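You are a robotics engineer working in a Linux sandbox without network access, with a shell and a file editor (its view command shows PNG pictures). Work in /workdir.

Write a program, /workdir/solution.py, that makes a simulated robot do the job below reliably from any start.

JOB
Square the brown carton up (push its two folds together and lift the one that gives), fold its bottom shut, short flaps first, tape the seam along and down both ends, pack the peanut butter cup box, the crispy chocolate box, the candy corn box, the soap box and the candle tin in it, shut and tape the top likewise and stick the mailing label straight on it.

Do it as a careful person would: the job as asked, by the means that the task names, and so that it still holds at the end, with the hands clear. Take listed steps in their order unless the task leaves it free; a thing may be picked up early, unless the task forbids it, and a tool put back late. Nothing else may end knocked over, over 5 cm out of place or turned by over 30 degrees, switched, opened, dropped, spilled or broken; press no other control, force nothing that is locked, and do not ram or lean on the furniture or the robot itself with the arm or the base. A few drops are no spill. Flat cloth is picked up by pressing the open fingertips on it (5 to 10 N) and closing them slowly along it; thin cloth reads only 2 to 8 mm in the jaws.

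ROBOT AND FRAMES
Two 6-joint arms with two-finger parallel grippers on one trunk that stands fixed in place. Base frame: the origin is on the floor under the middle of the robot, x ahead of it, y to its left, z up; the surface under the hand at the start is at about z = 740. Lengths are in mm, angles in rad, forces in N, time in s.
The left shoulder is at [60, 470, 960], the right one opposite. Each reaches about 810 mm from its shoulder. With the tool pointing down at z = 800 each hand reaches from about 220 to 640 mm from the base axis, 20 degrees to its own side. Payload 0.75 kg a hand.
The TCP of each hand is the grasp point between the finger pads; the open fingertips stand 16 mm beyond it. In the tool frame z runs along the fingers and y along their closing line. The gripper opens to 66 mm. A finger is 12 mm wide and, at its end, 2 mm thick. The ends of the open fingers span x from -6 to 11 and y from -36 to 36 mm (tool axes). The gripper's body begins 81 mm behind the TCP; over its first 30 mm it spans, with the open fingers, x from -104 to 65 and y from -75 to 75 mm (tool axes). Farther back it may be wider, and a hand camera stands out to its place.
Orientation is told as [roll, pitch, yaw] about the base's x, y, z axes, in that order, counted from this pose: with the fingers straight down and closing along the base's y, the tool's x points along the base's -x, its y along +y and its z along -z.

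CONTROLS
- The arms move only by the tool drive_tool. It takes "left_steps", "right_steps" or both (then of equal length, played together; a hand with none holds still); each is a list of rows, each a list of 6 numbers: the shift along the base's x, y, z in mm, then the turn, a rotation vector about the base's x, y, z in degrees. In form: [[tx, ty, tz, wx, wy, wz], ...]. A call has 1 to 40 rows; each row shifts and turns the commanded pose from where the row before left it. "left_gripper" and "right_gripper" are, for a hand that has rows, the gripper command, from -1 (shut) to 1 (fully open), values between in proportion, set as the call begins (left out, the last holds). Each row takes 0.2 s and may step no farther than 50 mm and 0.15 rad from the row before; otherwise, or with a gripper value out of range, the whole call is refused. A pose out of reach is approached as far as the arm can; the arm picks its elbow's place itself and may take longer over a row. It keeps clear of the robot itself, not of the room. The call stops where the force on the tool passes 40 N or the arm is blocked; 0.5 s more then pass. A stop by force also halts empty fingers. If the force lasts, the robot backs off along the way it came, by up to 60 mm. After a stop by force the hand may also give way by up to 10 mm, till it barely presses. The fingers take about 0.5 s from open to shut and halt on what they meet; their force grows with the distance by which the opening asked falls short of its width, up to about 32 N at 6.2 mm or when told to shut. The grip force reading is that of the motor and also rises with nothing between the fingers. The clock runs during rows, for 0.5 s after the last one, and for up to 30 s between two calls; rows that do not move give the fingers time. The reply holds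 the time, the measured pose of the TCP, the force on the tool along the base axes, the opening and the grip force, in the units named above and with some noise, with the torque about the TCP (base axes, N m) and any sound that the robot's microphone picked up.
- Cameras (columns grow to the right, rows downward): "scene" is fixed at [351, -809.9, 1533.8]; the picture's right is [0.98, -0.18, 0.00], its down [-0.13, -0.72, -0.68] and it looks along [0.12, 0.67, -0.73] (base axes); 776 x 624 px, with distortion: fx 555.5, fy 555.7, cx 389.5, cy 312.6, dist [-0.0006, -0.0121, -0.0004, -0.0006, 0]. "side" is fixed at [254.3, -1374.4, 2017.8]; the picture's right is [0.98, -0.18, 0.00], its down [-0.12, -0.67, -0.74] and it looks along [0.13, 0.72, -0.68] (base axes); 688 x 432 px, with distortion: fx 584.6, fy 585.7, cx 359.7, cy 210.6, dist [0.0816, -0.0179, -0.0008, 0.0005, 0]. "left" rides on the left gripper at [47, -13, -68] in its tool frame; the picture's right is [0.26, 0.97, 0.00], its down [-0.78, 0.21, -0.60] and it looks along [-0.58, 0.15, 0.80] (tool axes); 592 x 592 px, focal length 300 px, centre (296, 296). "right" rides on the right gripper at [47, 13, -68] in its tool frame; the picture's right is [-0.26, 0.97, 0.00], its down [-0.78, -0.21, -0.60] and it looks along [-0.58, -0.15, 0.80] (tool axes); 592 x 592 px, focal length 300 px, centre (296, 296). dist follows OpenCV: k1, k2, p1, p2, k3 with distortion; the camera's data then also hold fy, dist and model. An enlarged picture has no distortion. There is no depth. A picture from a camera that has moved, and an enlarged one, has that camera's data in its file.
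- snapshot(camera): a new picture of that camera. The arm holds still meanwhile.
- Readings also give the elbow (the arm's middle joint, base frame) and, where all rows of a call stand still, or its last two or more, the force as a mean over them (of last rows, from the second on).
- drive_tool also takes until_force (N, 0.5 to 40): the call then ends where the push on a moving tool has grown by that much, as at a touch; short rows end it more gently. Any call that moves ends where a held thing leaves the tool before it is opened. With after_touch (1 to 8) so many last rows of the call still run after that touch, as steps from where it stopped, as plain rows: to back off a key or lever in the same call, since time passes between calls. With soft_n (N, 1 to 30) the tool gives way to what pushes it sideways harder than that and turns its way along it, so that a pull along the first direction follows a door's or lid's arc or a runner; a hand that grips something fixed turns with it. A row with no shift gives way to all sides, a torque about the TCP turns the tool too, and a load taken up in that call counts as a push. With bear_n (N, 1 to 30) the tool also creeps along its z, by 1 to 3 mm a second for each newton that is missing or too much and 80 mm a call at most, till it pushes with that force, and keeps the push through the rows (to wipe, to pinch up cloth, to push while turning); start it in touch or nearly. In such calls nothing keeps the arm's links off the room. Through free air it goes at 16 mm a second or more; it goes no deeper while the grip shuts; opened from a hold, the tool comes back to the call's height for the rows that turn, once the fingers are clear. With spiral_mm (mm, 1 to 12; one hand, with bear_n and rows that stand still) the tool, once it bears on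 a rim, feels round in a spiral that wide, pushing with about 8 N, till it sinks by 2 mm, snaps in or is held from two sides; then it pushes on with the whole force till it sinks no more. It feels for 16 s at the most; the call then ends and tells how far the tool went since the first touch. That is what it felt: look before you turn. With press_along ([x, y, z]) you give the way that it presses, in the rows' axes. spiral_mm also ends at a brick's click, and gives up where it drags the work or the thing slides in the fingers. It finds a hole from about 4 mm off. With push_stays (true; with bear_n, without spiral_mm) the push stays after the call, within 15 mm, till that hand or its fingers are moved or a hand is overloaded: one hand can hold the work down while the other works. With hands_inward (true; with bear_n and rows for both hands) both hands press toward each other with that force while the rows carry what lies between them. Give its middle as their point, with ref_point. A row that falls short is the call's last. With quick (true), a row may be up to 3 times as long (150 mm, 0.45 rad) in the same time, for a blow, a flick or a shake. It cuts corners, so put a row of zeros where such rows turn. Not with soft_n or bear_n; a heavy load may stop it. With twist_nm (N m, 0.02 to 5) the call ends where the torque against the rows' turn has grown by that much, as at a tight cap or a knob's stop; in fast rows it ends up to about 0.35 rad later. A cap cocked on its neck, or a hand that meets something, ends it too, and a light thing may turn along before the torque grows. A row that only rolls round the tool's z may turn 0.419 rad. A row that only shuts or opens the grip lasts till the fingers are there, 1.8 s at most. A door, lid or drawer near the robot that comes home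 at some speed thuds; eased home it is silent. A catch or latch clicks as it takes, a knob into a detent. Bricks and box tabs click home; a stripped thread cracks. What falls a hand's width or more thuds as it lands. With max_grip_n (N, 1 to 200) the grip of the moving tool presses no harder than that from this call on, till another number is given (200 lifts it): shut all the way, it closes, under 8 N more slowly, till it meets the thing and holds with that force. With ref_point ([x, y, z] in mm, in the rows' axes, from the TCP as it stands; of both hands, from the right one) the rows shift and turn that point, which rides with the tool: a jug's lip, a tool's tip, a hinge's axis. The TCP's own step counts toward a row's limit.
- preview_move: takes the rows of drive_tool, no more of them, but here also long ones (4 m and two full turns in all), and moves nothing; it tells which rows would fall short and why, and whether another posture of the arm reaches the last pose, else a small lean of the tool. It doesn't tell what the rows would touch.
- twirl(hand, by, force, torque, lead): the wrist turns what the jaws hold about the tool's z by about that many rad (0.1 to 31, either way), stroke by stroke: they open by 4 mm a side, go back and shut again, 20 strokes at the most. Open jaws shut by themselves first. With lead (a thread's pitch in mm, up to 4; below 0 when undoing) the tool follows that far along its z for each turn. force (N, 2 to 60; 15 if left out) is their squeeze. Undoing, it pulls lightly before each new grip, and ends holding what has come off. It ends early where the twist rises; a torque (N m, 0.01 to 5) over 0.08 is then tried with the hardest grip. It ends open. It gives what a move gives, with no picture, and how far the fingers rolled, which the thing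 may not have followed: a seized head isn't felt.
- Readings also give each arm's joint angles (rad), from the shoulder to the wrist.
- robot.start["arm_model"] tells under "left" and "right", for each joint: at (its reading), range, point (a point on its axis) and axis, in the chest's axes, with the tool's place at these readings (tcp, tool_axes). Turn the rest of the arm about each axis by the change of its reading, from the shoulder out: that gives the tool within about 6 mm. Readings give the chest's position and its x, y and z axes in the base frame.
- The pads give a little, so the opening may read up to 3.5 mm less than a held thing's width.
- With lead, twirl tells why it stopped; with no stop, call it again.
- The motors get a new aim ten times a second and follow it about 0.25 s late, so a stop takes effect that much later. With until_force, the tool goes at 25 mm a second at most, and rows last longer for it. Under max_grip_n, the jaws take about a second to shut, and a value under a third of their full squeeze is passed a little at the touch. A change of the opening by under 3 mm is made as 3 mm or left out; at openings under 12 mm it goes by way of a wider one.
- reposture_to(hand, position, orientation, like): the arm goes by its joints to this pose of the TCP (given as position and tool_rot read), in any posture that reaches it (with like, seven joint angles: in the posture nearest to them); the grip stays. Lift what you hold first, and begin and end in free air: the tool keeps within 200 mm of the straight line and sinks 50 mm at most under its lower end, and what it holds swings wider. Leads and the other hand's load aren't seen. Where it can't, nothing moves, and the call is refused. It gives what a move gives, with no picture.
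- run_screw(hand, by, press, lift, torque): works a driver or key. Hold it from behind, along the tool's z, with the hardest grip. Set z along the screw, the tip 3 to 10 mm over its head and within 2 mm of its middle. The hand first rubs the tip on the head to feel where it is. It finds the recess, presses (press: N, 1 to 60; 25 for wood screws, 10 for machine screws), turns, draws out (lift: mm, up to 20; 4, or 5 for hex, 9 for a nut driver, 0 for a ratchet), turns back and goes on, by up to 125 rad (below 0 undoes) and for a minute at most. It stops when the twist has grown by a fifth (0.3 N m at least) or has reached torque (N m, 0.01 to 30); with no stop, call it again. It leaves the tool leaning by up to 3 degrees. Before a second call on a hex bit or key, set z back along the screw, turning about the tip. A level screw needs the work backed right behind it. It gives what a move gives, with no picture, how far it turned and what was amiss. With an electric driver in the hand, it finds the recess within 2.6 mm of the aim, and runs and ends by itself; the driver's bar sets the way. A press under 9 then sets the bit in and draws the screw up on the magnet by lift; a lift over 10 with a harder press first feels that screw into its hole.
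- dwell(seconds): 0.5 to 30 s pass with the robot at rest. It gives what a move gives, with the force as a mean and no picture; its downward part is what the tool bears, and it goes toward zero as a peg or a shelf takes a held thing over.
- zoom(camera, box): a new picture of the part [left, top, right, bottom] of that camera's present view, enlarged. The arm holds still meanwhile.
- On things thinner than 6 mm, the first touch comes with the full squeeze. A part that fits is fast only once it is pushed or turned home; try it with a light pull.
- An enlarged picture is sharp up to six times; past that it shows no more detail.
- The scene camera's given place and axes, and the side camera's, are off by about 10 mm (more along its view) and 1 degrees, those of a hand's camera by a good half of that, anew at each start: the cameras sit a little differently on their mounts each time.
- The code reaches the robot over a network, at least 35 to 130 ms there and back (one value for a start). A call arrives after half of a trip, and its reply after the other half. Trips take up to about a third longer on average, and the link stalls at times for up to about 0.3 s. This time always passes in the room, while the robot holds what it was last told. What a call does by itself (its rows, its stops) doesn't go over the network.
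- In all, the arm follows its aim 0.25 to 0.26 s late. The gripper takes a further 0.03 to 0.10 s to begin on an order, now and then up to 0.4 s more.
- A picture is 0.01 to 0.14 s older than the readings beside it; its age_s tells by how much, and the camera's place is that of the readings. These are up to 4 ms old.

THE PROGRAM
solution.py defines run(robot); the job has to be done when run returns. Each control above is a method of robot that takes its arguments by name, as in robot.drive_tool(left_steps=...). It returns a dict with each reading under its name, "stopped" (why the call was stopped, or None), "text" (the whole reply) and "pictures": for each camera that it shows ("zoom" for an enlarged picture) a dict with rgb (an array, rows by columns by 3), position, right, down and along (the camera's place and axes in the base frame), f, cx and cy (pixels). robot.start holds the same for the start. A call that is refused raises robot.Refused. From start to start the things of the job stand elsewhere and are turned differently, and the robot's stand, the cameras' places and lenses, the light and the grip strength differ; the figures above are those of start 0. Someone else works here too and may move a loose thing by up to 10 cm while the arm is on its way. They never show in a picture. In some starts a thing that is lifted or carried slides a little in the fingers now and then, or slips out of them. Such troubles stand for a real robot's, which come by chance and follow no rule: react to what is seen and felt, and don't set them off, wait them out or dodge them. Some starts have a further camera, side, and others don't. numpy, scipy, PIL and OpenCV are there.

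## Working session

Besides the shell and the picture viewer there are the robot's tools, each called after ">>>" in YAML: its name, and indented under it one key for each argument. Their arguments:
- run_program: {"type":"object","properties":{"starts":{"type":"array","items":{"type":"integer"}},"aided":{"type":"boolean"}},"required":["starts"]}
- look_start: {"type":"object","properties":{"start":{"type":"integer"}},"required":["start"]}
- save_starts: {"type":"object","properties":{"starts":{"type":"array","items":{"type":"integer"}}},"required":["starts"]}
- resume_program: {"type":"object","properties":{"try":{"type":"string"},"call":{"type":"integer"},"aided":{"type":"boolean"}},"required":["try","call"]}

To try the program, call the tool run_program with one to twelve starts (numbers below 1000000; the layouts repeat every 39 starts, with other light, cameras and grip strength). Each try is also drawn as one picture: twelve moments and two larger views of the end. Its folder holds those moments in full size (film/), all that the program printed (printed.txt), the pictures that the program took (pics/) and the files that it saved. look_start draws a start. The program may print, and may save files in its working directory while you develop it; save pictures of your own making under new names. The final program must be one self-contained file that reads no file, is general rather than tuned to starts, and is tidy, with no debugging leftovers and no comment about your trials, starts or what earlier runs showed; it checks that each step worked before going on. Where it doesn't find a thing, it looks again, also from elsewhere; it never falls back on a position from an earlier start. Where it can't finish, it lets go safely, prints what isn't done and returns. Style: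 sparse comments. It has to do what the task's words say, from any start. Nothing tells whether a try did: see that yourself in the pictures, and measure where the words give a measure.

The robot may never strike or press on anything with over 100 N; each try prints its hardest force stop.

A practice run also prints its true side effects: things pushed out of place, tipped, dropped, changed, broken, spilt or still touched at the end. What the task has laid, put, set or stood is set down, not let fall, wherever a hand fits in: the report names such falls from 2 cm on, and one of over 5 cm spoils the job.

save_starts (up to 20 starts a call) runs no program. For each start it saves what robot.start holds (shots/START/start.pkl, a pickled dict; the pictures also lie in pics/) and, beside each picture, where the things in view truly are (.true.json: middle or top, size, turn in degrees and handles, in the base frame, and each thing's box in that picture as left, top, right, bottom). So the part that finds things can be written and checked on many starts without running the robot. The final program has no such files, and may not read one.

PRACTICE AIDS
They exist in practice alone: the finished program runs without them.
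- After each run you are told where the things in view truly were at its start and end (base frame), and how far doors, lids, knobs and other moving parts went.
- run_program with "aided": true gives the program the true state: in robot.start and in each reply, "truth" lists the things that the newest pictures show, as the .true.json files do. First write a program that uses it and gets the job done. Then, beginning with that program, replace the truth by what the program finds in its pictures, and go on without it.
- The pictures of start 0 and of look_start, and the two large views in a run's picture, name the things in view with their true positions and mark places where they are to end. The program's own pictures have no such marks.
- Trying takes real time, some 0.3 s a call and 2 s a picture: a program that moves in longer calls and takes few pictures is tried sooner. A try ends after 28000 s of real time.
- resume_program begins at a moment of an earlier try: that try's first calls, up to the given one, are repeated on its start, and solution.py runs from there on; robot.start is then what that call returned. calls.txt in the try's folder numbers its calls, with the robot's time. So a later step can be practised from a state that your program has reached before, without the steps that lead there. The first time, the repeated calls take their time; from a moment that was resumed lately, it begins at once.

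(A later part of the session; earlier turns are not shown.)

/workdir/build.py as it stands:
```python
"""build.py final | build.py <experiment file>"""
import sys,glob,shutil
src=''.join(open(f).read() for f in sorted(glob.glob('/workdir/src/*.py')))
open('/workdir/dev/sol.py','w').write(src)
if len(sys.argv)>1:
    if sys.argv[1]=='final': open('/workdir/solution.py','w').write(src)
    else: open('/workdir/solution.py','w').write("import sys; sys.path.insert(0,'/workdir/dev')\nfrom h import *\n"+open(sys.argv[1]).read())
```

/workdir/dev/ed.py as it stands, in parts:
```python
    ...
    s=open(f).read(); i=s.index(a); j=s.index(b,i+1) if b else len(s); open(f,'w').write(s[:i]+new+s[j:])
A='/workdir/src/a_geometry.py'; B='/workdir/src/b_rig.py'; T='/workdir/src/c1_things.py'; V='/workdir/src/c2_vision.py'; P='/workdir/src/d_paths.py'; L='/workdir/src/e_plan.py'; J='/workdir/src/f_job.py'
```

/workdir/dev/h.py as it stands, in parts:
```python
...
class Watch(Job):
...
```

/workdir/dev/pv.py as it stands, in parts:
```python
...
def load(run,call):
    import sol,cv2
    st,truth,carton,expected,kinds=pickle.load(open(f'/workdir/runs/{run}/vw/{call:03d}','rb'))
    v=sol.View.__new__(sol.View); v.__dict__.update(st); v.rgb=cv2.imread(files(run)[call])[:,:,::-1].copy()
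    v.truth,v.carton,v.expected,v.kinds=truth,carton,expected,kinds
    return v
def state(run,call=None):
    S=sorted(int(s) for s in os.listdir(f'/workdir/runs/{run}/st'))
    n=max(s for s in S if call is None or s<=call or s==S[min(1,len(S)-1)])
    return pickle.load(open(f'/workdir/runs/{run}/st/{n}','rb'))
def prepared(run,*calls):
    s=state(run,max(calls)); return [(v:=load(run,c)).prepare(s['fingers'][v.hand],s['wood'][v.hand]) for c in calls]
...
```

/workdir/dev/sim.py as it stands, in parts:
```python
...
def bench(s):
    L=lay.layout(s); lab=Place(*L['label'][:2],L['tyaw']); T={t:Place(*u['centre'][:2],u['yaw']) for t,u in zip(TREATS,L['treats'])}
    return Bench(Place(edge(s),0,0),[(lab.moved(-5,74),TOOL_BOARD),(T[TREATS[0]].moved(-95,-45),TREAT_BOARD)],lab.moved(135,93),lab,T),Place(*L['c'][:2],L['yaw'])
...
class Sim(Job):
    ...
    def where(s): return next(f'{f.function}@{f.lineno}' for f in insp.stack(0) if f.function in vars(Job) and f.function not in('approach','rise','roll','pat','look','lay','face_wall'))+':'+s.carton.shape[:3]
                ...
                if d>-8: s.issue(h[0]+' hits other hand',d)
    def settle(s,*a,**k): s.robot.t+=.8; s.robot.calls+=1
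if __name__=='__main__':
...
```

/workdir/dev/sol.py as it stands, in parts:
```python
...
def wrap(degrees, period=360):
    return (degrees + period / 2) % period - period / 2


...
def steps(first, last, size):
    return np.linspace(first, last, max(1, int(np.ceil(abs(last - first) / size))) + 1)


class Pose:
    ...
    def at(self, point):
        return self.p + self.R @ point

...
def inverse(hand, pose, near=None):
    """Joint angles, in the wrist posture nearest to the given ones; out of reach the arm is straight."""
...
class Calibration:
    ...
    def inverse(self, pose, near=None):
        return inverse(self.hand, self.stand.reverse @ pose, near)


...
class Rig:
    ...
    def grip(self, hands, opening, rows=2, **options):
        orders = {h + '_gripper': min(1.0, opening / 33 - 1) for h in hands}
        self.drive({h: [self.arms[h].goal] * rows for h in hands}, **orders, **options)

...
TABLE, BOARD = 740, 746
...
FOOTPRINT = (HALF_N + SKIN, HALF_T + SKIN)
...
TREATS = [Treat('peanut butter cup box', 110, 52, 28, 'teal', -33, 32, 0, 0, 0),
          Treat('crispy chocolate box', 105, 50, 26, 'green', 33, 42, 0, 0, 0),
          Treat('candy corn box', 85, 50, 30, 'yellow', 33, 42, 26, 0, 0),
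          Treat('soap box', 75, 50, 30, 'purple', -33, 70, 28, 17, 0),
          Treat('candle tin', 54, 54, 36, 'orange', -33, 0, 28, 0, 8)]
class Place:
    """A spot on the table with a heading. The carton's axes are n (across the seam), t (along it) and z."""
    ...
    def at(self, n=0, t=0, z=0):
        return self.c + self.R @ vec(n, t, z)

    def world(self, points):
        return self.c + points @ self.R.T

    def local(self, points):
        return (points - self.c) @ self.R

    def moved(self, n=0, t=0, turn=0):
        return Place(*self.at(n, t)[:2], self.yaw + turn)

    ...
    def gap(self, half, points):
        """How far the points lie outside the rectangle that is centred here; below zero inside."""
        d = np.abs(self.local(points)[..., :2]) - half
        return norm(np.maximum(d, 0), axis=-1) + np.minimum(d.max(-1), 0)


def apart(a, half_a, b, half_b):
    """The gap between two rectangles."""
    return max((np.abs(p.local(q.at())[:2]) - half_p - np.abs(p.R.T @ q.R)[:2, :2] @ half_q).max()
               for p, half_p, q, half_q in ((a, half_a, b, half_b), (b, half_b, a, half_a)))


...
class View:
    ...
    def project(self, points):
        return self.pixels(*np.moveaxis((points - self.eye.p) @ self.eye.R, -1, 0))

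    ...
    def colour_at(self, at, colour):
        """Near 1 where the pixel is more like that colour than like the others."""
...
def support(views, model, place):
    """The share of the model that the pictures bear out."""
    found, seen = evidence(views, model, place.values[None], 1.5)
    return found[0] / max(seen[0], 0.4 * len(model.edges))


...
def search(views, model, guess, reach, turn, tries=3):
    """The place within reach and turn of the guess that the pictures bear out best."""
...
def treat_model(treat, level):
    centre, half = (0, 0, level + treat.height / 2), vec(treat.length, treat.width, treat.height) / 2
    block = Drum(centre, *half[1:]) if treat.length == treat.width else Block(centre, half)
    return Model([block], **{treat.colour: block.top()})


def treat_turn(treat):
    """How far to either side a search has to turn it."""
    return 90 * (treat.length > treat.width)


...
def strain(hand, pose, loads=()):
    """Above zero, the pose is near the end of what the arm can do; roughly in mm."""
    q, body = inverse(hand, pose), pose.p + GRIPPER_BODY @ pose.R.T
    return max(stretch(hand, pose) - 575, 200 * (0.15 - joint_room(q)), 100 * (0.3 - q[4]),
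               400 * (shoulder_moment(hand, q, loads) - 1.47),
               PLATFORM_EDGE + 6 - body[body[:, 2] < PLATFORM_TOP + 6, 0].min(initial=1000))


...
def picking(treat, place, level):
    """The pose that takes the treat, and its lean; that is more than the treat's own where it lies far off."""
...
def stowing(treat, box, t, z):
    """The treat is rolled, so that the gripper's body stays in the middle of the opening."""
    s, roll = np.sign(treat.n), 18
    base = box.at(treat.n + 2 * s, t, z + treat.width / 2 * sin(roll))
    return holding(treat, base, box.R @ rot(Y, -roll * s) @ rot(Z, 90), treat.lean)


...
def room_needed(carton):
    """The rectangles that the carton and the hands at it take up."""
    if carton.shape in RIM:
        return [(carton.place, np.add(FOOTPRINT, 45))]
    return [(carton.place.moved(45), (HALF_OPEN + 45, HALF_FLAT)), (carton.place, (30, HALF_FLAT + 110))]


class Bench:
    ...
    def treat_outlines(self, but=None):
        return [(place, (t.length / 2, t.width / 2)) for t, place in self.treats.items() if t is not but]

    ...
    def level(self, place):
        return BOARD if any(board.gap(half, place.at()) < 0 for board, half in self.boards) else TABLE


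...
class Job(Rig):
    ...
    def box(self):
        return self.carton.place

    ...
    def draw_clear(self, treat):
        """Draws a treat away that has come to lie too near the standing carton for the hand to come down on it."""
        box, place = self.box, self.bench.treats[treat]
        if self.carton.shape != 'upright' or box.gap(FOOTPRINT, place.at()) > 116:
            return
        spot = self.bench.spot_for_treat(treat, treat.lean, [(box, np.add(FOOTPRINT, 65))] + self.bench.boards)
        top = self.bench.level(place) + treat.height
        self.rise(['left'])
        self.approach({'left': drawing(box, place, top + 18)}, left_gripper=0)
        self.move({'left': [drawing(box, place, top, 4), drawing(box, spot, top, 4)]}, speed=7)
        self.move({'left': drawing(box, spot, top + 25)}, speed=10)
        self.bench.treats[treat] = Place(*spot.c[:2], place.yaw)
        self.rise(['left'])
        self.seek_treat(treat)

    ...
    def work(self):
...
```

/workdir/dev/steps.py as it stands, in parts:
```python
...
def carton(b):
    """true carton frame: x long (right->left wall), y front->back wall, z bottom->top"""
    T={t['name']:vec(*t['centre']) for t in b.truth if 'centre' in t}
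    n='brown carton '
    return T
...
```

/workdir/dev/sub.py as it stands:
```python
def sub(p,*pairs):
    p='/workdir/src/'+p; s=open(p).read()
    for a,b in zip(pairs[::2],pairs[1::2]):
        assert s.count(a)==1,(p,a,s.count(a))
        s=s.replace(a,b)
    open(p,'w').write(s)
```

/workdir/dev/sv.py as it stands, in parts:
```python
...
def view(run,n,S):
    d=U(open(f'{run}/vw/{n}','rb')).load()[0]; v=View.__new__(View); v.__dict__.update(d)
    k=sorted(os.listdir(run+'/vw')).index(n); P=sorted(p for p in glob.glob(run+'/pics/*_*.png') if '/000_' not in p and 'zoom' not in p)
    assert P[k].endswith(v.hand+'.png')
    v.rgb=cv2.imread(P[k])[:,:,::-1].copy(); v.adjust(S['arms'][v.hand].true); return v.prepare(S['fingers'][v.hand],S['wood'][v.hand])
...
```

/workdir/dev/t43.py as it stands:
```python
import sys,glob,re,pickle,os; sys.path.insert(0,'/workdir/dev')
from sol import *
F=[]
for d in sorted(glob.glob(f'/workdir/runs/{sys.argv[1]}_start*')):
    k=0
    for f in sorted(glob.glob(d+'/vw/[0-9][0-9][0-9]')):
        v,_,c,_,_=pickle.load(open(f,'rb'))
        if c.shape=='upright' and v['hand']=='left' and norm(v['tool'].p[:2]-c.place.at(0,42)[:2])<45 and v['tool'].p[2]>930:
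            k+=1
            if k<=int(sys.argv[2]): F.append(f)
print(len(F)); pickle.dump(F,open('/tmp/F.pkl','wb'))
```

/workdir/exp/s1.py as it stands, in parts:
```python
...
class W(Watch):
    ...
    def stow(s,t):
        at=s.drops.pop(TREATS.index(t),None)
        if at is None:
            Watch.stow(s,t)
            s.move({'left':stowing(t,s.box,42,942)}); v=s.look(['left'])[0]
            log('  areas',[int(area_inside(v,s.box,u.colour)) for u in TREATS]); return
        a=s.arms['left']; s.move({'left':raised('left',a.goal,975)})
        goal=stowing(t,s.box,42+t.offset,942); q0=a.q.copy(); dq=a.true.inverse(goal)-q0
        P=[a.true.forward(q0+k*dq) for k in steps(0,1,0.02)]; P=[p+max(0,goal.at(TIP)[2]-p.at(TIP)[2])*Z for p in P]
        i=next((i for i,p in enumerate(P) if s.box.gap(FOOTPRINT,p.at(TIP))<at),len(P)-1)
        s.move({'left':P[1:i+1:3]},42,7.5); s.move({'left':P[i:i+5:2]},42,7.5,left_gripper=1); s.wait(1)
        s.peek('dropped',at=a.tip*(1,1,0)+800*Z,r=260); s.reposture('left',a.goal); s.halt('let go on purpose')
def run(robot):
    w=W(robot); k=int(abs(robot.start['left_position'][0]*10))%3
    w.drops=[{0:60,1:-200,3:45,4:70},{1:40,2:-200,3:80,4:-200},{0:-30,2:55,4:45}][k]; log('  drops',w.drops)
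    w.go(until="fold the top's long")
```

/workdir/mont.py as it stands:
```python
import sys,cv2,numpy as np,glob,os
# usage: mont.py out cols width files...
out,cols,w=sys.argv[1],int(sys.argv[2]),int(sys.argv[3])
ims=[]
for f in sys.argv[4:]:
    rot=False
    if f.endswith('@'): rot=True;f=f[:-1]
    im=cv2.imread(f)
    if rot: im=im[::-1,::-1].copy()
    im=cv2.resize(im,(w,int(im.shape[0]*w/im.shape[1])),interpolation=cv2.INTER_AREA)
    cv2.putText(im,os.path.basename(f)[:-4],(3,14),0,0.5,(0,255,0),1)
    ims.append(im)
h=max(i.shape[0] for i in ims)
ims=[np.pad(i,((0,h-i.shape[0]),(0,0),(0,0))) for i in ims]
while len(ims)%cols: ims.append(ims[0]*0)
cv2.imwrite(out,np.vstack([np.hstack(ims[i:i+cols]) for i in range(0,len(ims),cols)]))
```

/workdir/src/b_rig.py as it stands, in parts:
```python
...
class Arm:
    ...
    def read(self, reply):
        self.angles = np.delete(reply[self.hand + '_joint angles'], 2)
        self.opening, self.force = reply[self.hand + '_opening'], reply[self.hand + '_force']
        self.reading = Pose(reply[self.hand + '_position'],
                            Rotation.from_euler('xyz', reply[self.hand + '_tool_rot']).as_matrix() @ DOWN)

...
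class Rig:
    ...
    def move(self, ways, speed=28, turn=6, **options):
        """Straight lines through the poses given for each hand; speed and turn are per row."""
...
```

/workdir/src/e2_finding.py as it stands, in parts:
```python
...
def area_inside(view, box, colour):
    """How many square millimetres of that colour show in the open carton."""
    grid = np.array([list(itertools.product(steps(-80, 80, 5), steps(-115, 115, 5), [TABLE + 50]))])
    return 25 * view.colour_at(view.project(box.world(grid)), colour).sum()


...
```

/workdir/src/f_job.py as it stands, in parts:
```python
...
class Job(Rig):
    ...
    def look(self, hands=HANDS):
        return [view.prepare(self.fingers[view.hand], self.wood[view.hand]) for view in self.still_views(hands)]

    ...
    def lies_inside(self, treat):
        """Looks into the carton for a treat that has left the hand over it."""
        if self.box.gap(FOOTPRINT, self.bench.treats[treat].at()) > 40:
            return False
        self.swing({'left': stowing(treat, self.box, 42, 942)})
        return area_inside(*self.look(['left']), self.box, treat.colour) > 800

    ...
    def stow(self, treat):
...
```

View /workdir/v/a.png

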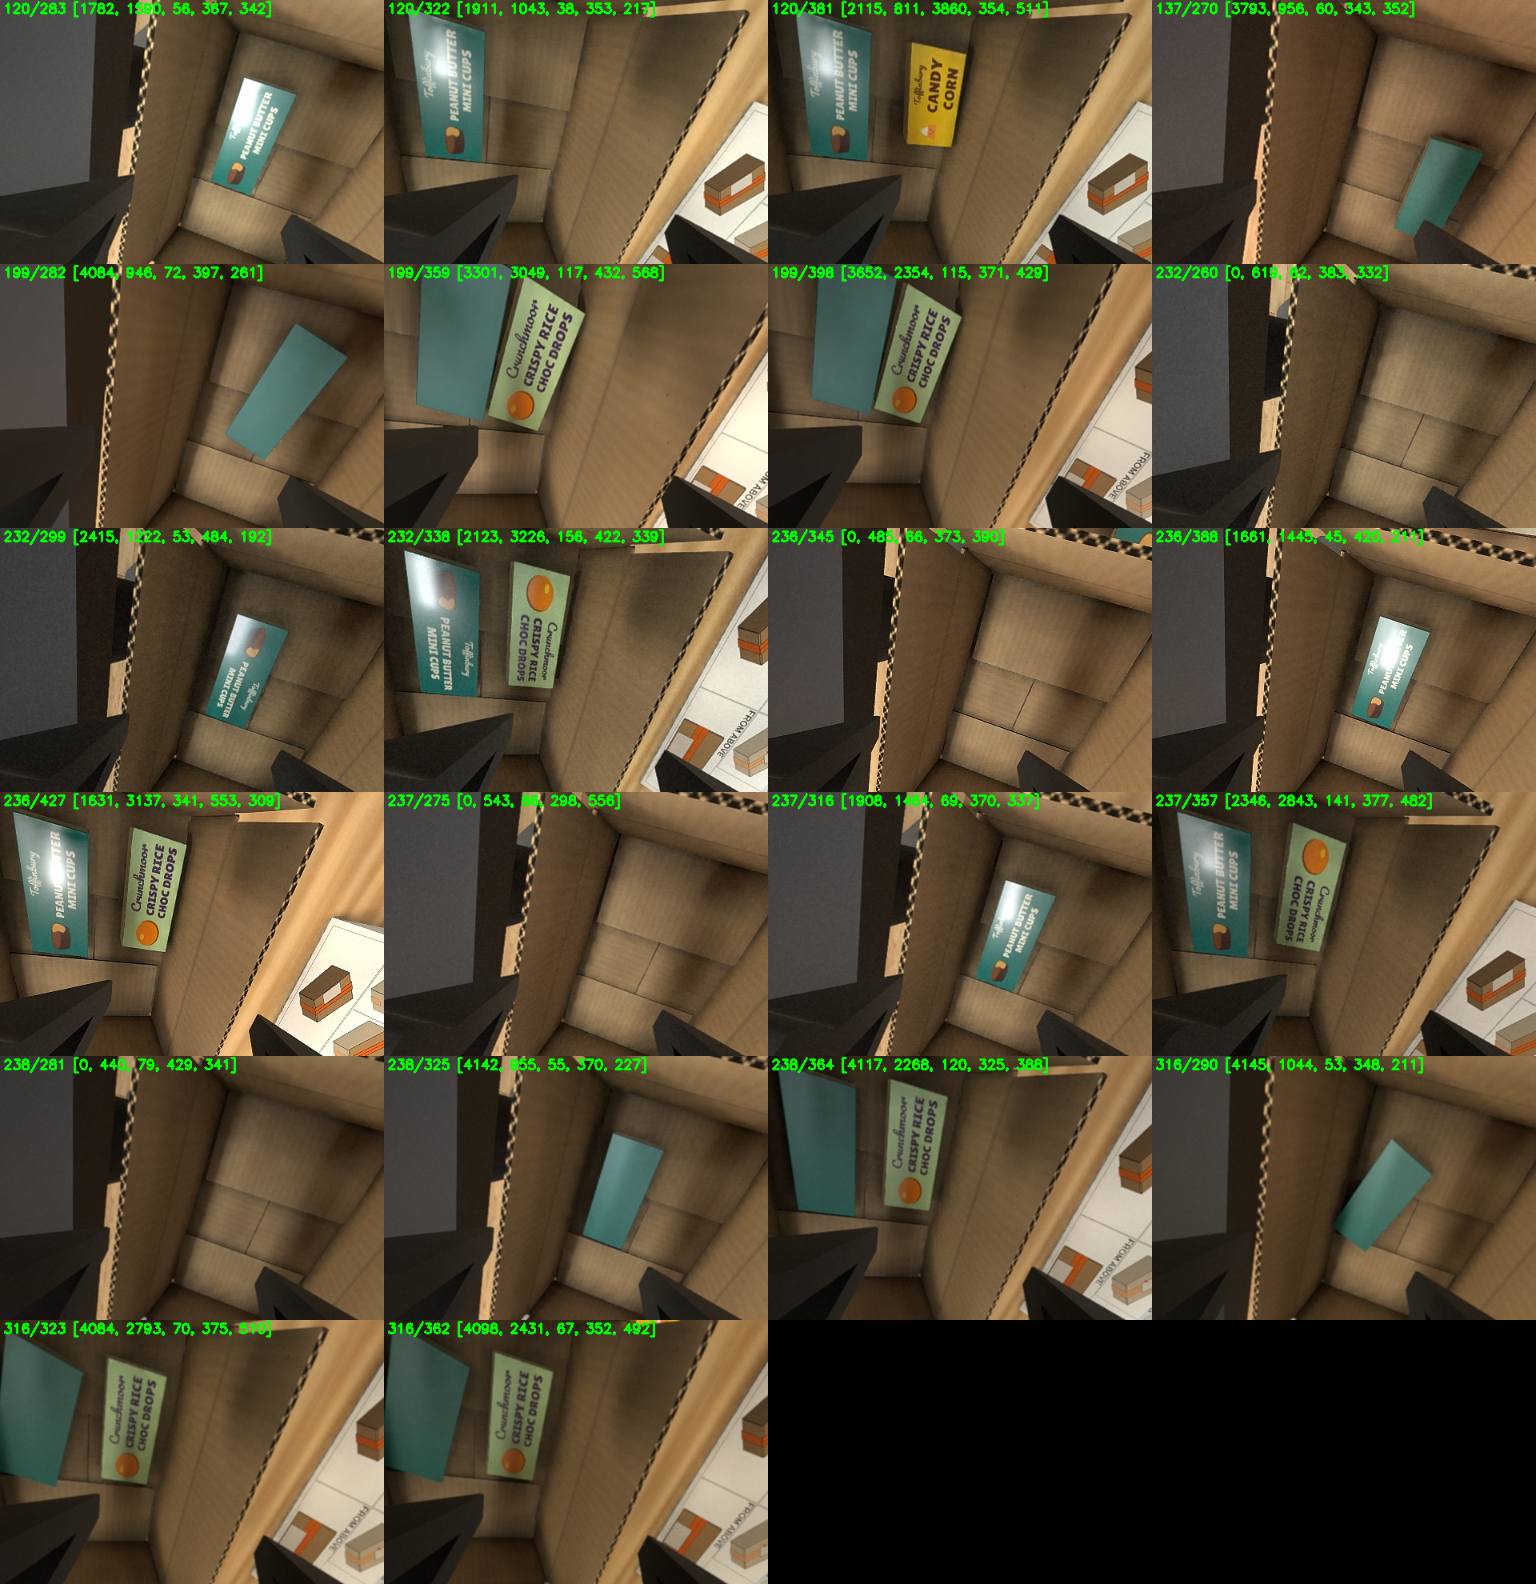

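```bash
cd /workdir && ./py dev/t43.py 136 20 && cat > dev/t45.py <<'E'
import sys,pickle; sys.path.insert(0,'/workdir/dev')
from sol import *
import pv
grid = np.array([list(itertools.product(steps(-80, 80, 5), steps(-115, 115, 5), [TABLE + 50]))])
for f in pickle.load(open('/tmp/F.pkl','rb')):
    run,c=f.split('/')[3],int(f[-3:]); v=pv.prepared(run,c)[0]; box=v.carton.place; S=pv.state(run,c)
    k=sum(not isinstance(x,str) for x in S['finished'])
    L=[v.colour_at(v.project(box.world(grid)),t.colour) for t in TREATS]
    t=TREATS[min(k,4)]; m=treat_model(t,747.5+t.base); p=search([v],m,box.moved(0,10,90),90,treat_turn(t))
    print(run[9:],c,'cur',k,[int(25*(l>.5).sum()) for l in L],'%.2f'%support([v],m,p),box.local(p.c)[:2].round(),'%.0f'%wrap(p.yaw-box.yaw-90,180))
E
./py dev/t45.py
```

```text
51
120 283 cur 0 [1750, 700, 0, 0, 0] 0.72 [-31.  30.] 0
120 322 cur 1 [1850, 0, 0, 0, 0] 0.58 [-31.  33.] 0
120 381 cur 2 [2075, 0, 3875, 0, 250] 0.74 [50. 47.] 4
120 420 cur 3 [1475, 575, 3900, 0, 150] 0.08 [ 92. -87.] 31
120 457 cur 3 [175, 550, 3900, 4000, 125] 0.89 [-32.  67.] 0
120 513 cur 4 [675, 175, 3700, 2275, 1500] 0.40 [-18.  40.] 0
137 270 cur 0 [4300, 25, 0, 0, 0] 0.84 [30. -3.] 3
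199 282 cur 0 [4675, 0, 0, 0, 0] 0.90 [-4. 41.] -12
199 359 cur 1 [3925, 2725, 0, 50, 425] 0.83 [32. 50.] -11
199 398 cur 2 [4375, 2350, 25, 0, 325] 0.34 [-33. -54.] -8
199 440 cur 2 [1000, 125, 2600, 0, 125] 0.79 [31. 42.] 0
199 477 cur 3 [1150, 350, 1800, 250, 0] 0.29 [-70.  66.] -3
199 539 cur 4 [1500, 175, 2600, 575, 1275] 0.44 [-60.   7.] 0
232 260 cur 0 [0, 0, 0, 0, 0] 0.06 [ 105. -111.] 33
232 299 cur 0 [2325, 225, 0, 0, 0] 0.71 [-32.  28.] 0
232 338 cur 1 [2100, 2600, 100, 0, 275] 0.78 [47. 47.] 3
232 374 cur 2 [2075, 175, 3575, 0, 225] 0.81 [35. 40.] 0
232 412 cur 3 [2200, 325, 2750, 0, 100] 0.39 [98. 85.] 0
232 450 cur 3 [550, 125, 3225, 1400, 100] 0.66 [-33.  69.] -2
232 488 cur 4 [1100, 150, 3325, 1450, 100] 0.12 [102. 116.] 0
232 525 cur 4 [50, 0, 3550, 2125, 2800] 0.74 [-31.  -5.] 0
236 345 cur 0 [0, 0, 0, 0, 0] 0.00 [ 111. -102.] 79
236 388 cur 0 [1650, 525, 0, 0, 0] 0.66 [-33.  28.] 0
236 427 cur 1 [1525, 2625, 300, 25, 125] 0.81 [54. 45.] 0
236 460 cur 2 [1525, 300, 3725, 0, 475] 0.78 [35. 39.] 0
236 499 cur 3 [850, 425, 4125, 0, 325] 0.00 [  99. -109.] 67
236 539 cur 3 [75, 50, 4225, 975, 375] 0.65 [-32.  70.] 2
236 618 cur 4 [0, 0, 4150, 700, 2100] 0.64 [-32.  -0.] 0
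237 275 cur 0 [0, 0, 0, 0, 0] 0.00 [121. -82.] 86
237 316 cur 0 [1800, 400, 0, 0, 0] 0.70 [-34.  29.] 0
237 357 cur 1 [2350, 2225, 50, 0, 400] 0.81 [48. 48.] -2
237 407 cur 2 [2125, 325, 4400, 0, 350] 0.84 [33. 44.] -1
237 445 cur 3 [1125, 850, 4275, 0, 275] 0.00 [ 99. -83.] -88
237 485 cur 3 [125, 300, 4275, 975, 325] 0.58 [-34.  67.] -1
237 544 cur 4 [850, 200, 4300, 950, 225] 0.05 [ 83. -89.] 0
237 592 cur 4 [25, 0, 4475, 2075, 2575] 0.70 [-33.  -3.] 0
238 281 cur 0 [0, 0, 0, 0, 0] 0.00 [103. -78.] 82
238 325 cur 0 [4275, 200, 0, 0, 0] 0.86 [-35.  30.] 0
238 364 cur 1 [4225, 2450, 25, 0, 325] 0.74 [43. 47.] 2
238 397 cur 2 [4050, 75, 3500, 0, 125] 0.75 [30. 39.] 0
238 435 cur 3 [3550, 425, 2950, 0, 0] 0.02 [ 90. -99.] -52
238 474 cur 3 [1200, 25, 3325, 1400, 75] 0.65 [-34.  67.] -1
238 512 cur 4 [1650, 0, 3375, 1400, 175] 0.22 [104. 114.] 0
238 553 cur 4 [0, 0, 3525, 2275, 2850] 0.75 [-35.  -6.] 0
316 290 cur 0 [4275, 175, 0, 0, 0] 0.73 [-43.  20.] -19
316 323 cur 1 [4375, 2725, 25, 0, 375] 0.76 [37. 32.] -0
316 362 cur 2 [4325, 2550, 0, 0, 400] 0.10 [-68. 119.] 75
316 402 cur 2 [4150, 0, 3975, 0, 200] 0.81 [32. 41.] 1
316 437 cur 3 [1375, 325, 3900, 1025, 25] 0.59 [-32.  67.] -0
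316 476 cur 4 [2050, 0, 3700, 1150, 125] 0.00 [  95. -106.] 0
316 515 cur 4 [375, 0, 3700, 2200, 2775] 0.72 [-35.  -4.] 0
```

```bash
cd /workdir && cat > dev/_e.py <<'E'
from sub import sub
sub('e2_finding.py',
"""    return 25 * view.colour_at(view.project(box.world(grid)), colour).sum()
""","""    return 25 * (view.colour_at(view.project(box.world(grid)), colour) > 0.5).sum()
""")
sub('f_job.py',"treat.colour) > 800","treat.colour) > 750")
E
./py dev/_e.py && python3 build.py && sed -i "s/    def settle(s,\*a,\*\*k): s.robot.t+=.8; s.robot.calls+=1/&\n    def ease(s,*a): pass/" dev/sim.py && (./py dev/sim.py $(seq 0 19) > /tmp/s1.txt & ./py dev/sim.py $(seq 20 38) > /tmp/s2.txt; wait) && cut -c1-110 /tmp/s1.txt /tmp/s2.txt
python3 - <<'E'
s=open('/workdir/exp/s1.py').read()
s=s.replace("[{0:60,1:-200,3:45,4:70},{1:40,2:-200,3:80,4:-200},{0:-30,2:55,4:45}]","[{1:40,3:20,4:10},{0:25,1:15,2:90},{1:70,2:20,3:-40}]").replace("""w.go(until="fold the top's long")""","w.go()")
s=s.replace("""            Watch.stow(s,t)
            s.move({'left':stowing(t,s.box,42,942)}); v=s.look(['left'])[0]
            log('  areas',[int(area_inside(v,s.box,u.colour)) for u in TREATS]); return""","            return Watch.stow(s,t)")
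open('/workdir/exp/s1.py','w').write(s)
E
python3 build.py exp/s1.py
```

```text
draw_clear@1849:upr l hits treat 1 13:9.08
lay_label@1957:upr label low 20 2:-873 9:-873 13:-875 7:-876 10:-876 0:-876 18:-876
pick@1865:upr l hits card 2 17:2.51 18:-1.28
pick@1865:upr l jump 1 18:0.32
pick@1871:upr l hits card 4 12:11.7 19:10 18:4.14 17:3.05
pick@1874:upr l hits card 4 12:11.7 19:10 17:3.05 18:2.98
pick@1877:upr l hits card 4 19:10 17:3.05 12:3 18:2.98
reach_for_gun@1688:bot r jump 2 7:0.314 13:0.31
reach_for_gun@1688:upr r jump 2 7:0.314 13:0.31
return_gun@1730:bot l hits carton 20 2:3.21 19:3.21 18:3.21 17:3.21 16:3.21 15:3.21 14:3.21
return_gun@1730:upr l hits carton 20 6:3.21 19:3.21 18:3.21 17:3.21 16:3.21 15:3.21 14:3.21
return_gun@1739:bot g table 20 19:19.6 18:19.6 17:19.6 16:19.6 15:19.6 14:19.6 12:19.6
return_gun@1739:upr g table 20 19:19.6 18:19.6 17:19.6 16:19.6 15:19.6 14:19.6 12:19.6
take_gun@1722:bot g table 1 2:3.53
take_gun@1722:upr g table 1 2:3.53
lay_label@1957:upr label low 19 27:-875 38:-876 20:-876 23:-877 30:-877 29:-877 24:-877
reach_for_gun@1688:bot r jump 2 27:0.312 20:0.306
reach_for_gun@1688:upr r jump 2 27:0.312 20:0.306
return_gun@1730:bot l hits carton 19 38:3.21 37:3.21 36:3.21 35:3.21 34:3.21 33:3.21 32:3.21
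return_gun@1730:upr l hits carton 19 38:3.21 37:3.21 36:3.21 35:3.21 34:3.21 33:3.21 32:3.21
return_gun@1734:bot r reach 2 36:592 28:592
return_gun@1739:bot g table 19 38:19.6 37:19.6 36:19.6 35:19.6 34:19.6 33:19.6 32:19.6
return_gun@1739:upr g table 19 38:19.6 37:19.6 36:19.6 35:19.6 34:19.6 33:19.6 32:19.6
run_tape@1794:bot r reach 2 36:592 28:592
run_tape@1795:bot r reach 2 36:590 28:590
slide_flat@1472:fla r q5 1 22:-0.0829
slide_flat@1474:fla r q5 1 22:-0.0606
slide_flat@1475:fla r q5 1 22:-0.0824
```

```bash
cd /workdir && cat > dev/t46.py <<'E'
import sys; sys.path.insert(0,'/workdir/dev')
from sim import *
import sol
class S(Sim):
    def drive(s,paths,**k):
        if 'pack' in s.name: return Sim.drive(s,paths,**k)
        for h in paths:
            a=s.arms[h]
            if h+'_gripper' in k:
                o=(k[h+'_gripper']+1)*33; w=s.where()
                a.opening=22 if o==0 and 'take_gun' in w else s.target.width if o==0 and 'pick' in w else o
            for g in paths[h]: a.q=a.angles=inverse(h,g,a.q); a.goal=g
    name=''
    def work_on(s,n,a):
        s.name=n
        if "top's" in n: return False
        a(); return True
    def put_down(s):
        t=s.held; Sim.put_down(s)
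        if s.carton.shape=='upright':
            p=s.bench.treats[t]; print(s.n,t.name[:8],p,'gap %.0f'%s.box.gap(FOOTPRINT,p.at()),'strain %.0f'%strain('left',picking(t,p,s.bench.level(p))[0]),picking(t,p,s.bench.level(p))[1]==t.lean,'near %.0f'%min([apart(p,(t.length/2,t.width/2),*o) for o in s.bench.treat_outlines(but=t)]+[99]))
Place.__repr__=lambda s: f'({s.c[0]:.0f}, {s.c[1]:.0f}, {s.yaw:.0f})'
for n in map(int,sys.argv[1:]):
    j=S(n); j.work()
    for k,v in j.issues.items():
        if 'card' not in k: print('  !',n,k,round(v,1))
E
cat > dev/_e.py <<'E'
from sub import sub
sub('e_plan.py',"np.add(FOOTPRINT, 45)","np.add(FOOTPRINT, 68)")
sub('f_job.py',"[(box, np.add(FOOTPRINT, 65))] + self.bench.boards","room_needed(self.carton) + self.bench.boards")
E
./py dev/_e.py && python3 build.py && (./py dev/t46.py $(seq 0 19) > /tmp/s1.txt & ./py dev/t46.py $(seq 20 38) > /tmp/s2.txt; wait) && cat /tmp/s1.txt /tmp/s2.txt
```

```text
0 crispy c (585, 275, 110) gap 188 strain -12 True near 32
3 candy co (615, 395, 172) gap 297 strain -11 True near 35
3 candle t (615, 515, -200) gap 403 strain -44 True near 99
6 peanut b (435, 320, 133) gap 166 strain -45 True near 42
6 crispy c (450, 305, 157) gap 151 strain -49 True near 37
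8 peanut b (615, 560, -221) gap 445 strain -10 True near 45
13 peanut b (375, 440, 125) gap 298 strain -26 True near 49
13 crispy c (405, 320, 107) gap 177 strain -38 True near 30
17 peanut b (435, 305, 156) gap 161 strain -46 True near 38
17 crispy c (465, 290, 156) gap 146 strain -53 True near 38
18 candy co (600, 290, 137) gap 206 strain -2 True near 35
18 soap box (600, 380, 146) gap 277 strain -8 True near 79
18 candle t (615, 350, 143) gap 261 strain -33 True near 99
  ! 18 pick@1865:upr l jump 0.3
19 candle t (615, 410, 149) gap 310 strain -42 True near 99
25 candle t (615, 350, 143) gap 261 strain -33 True near 99
27 candle t (615, 440, 152) gap 336 strain -45 True near 99
29 crispy c (615, 350, 143) gap 261 strain -3 True near 32
31 candle t (615, 395, 147) gap 297 strain -41 True near 99
38 peanut b (330, 305, 99) gap 164 strain -26 True near 34
38 crispy c (330, 305, 99) gap 164 strain -26 True near 35
```

```bash
cd /workdir && python3 build.py exp/s1.py
```

```text
(no output)
```

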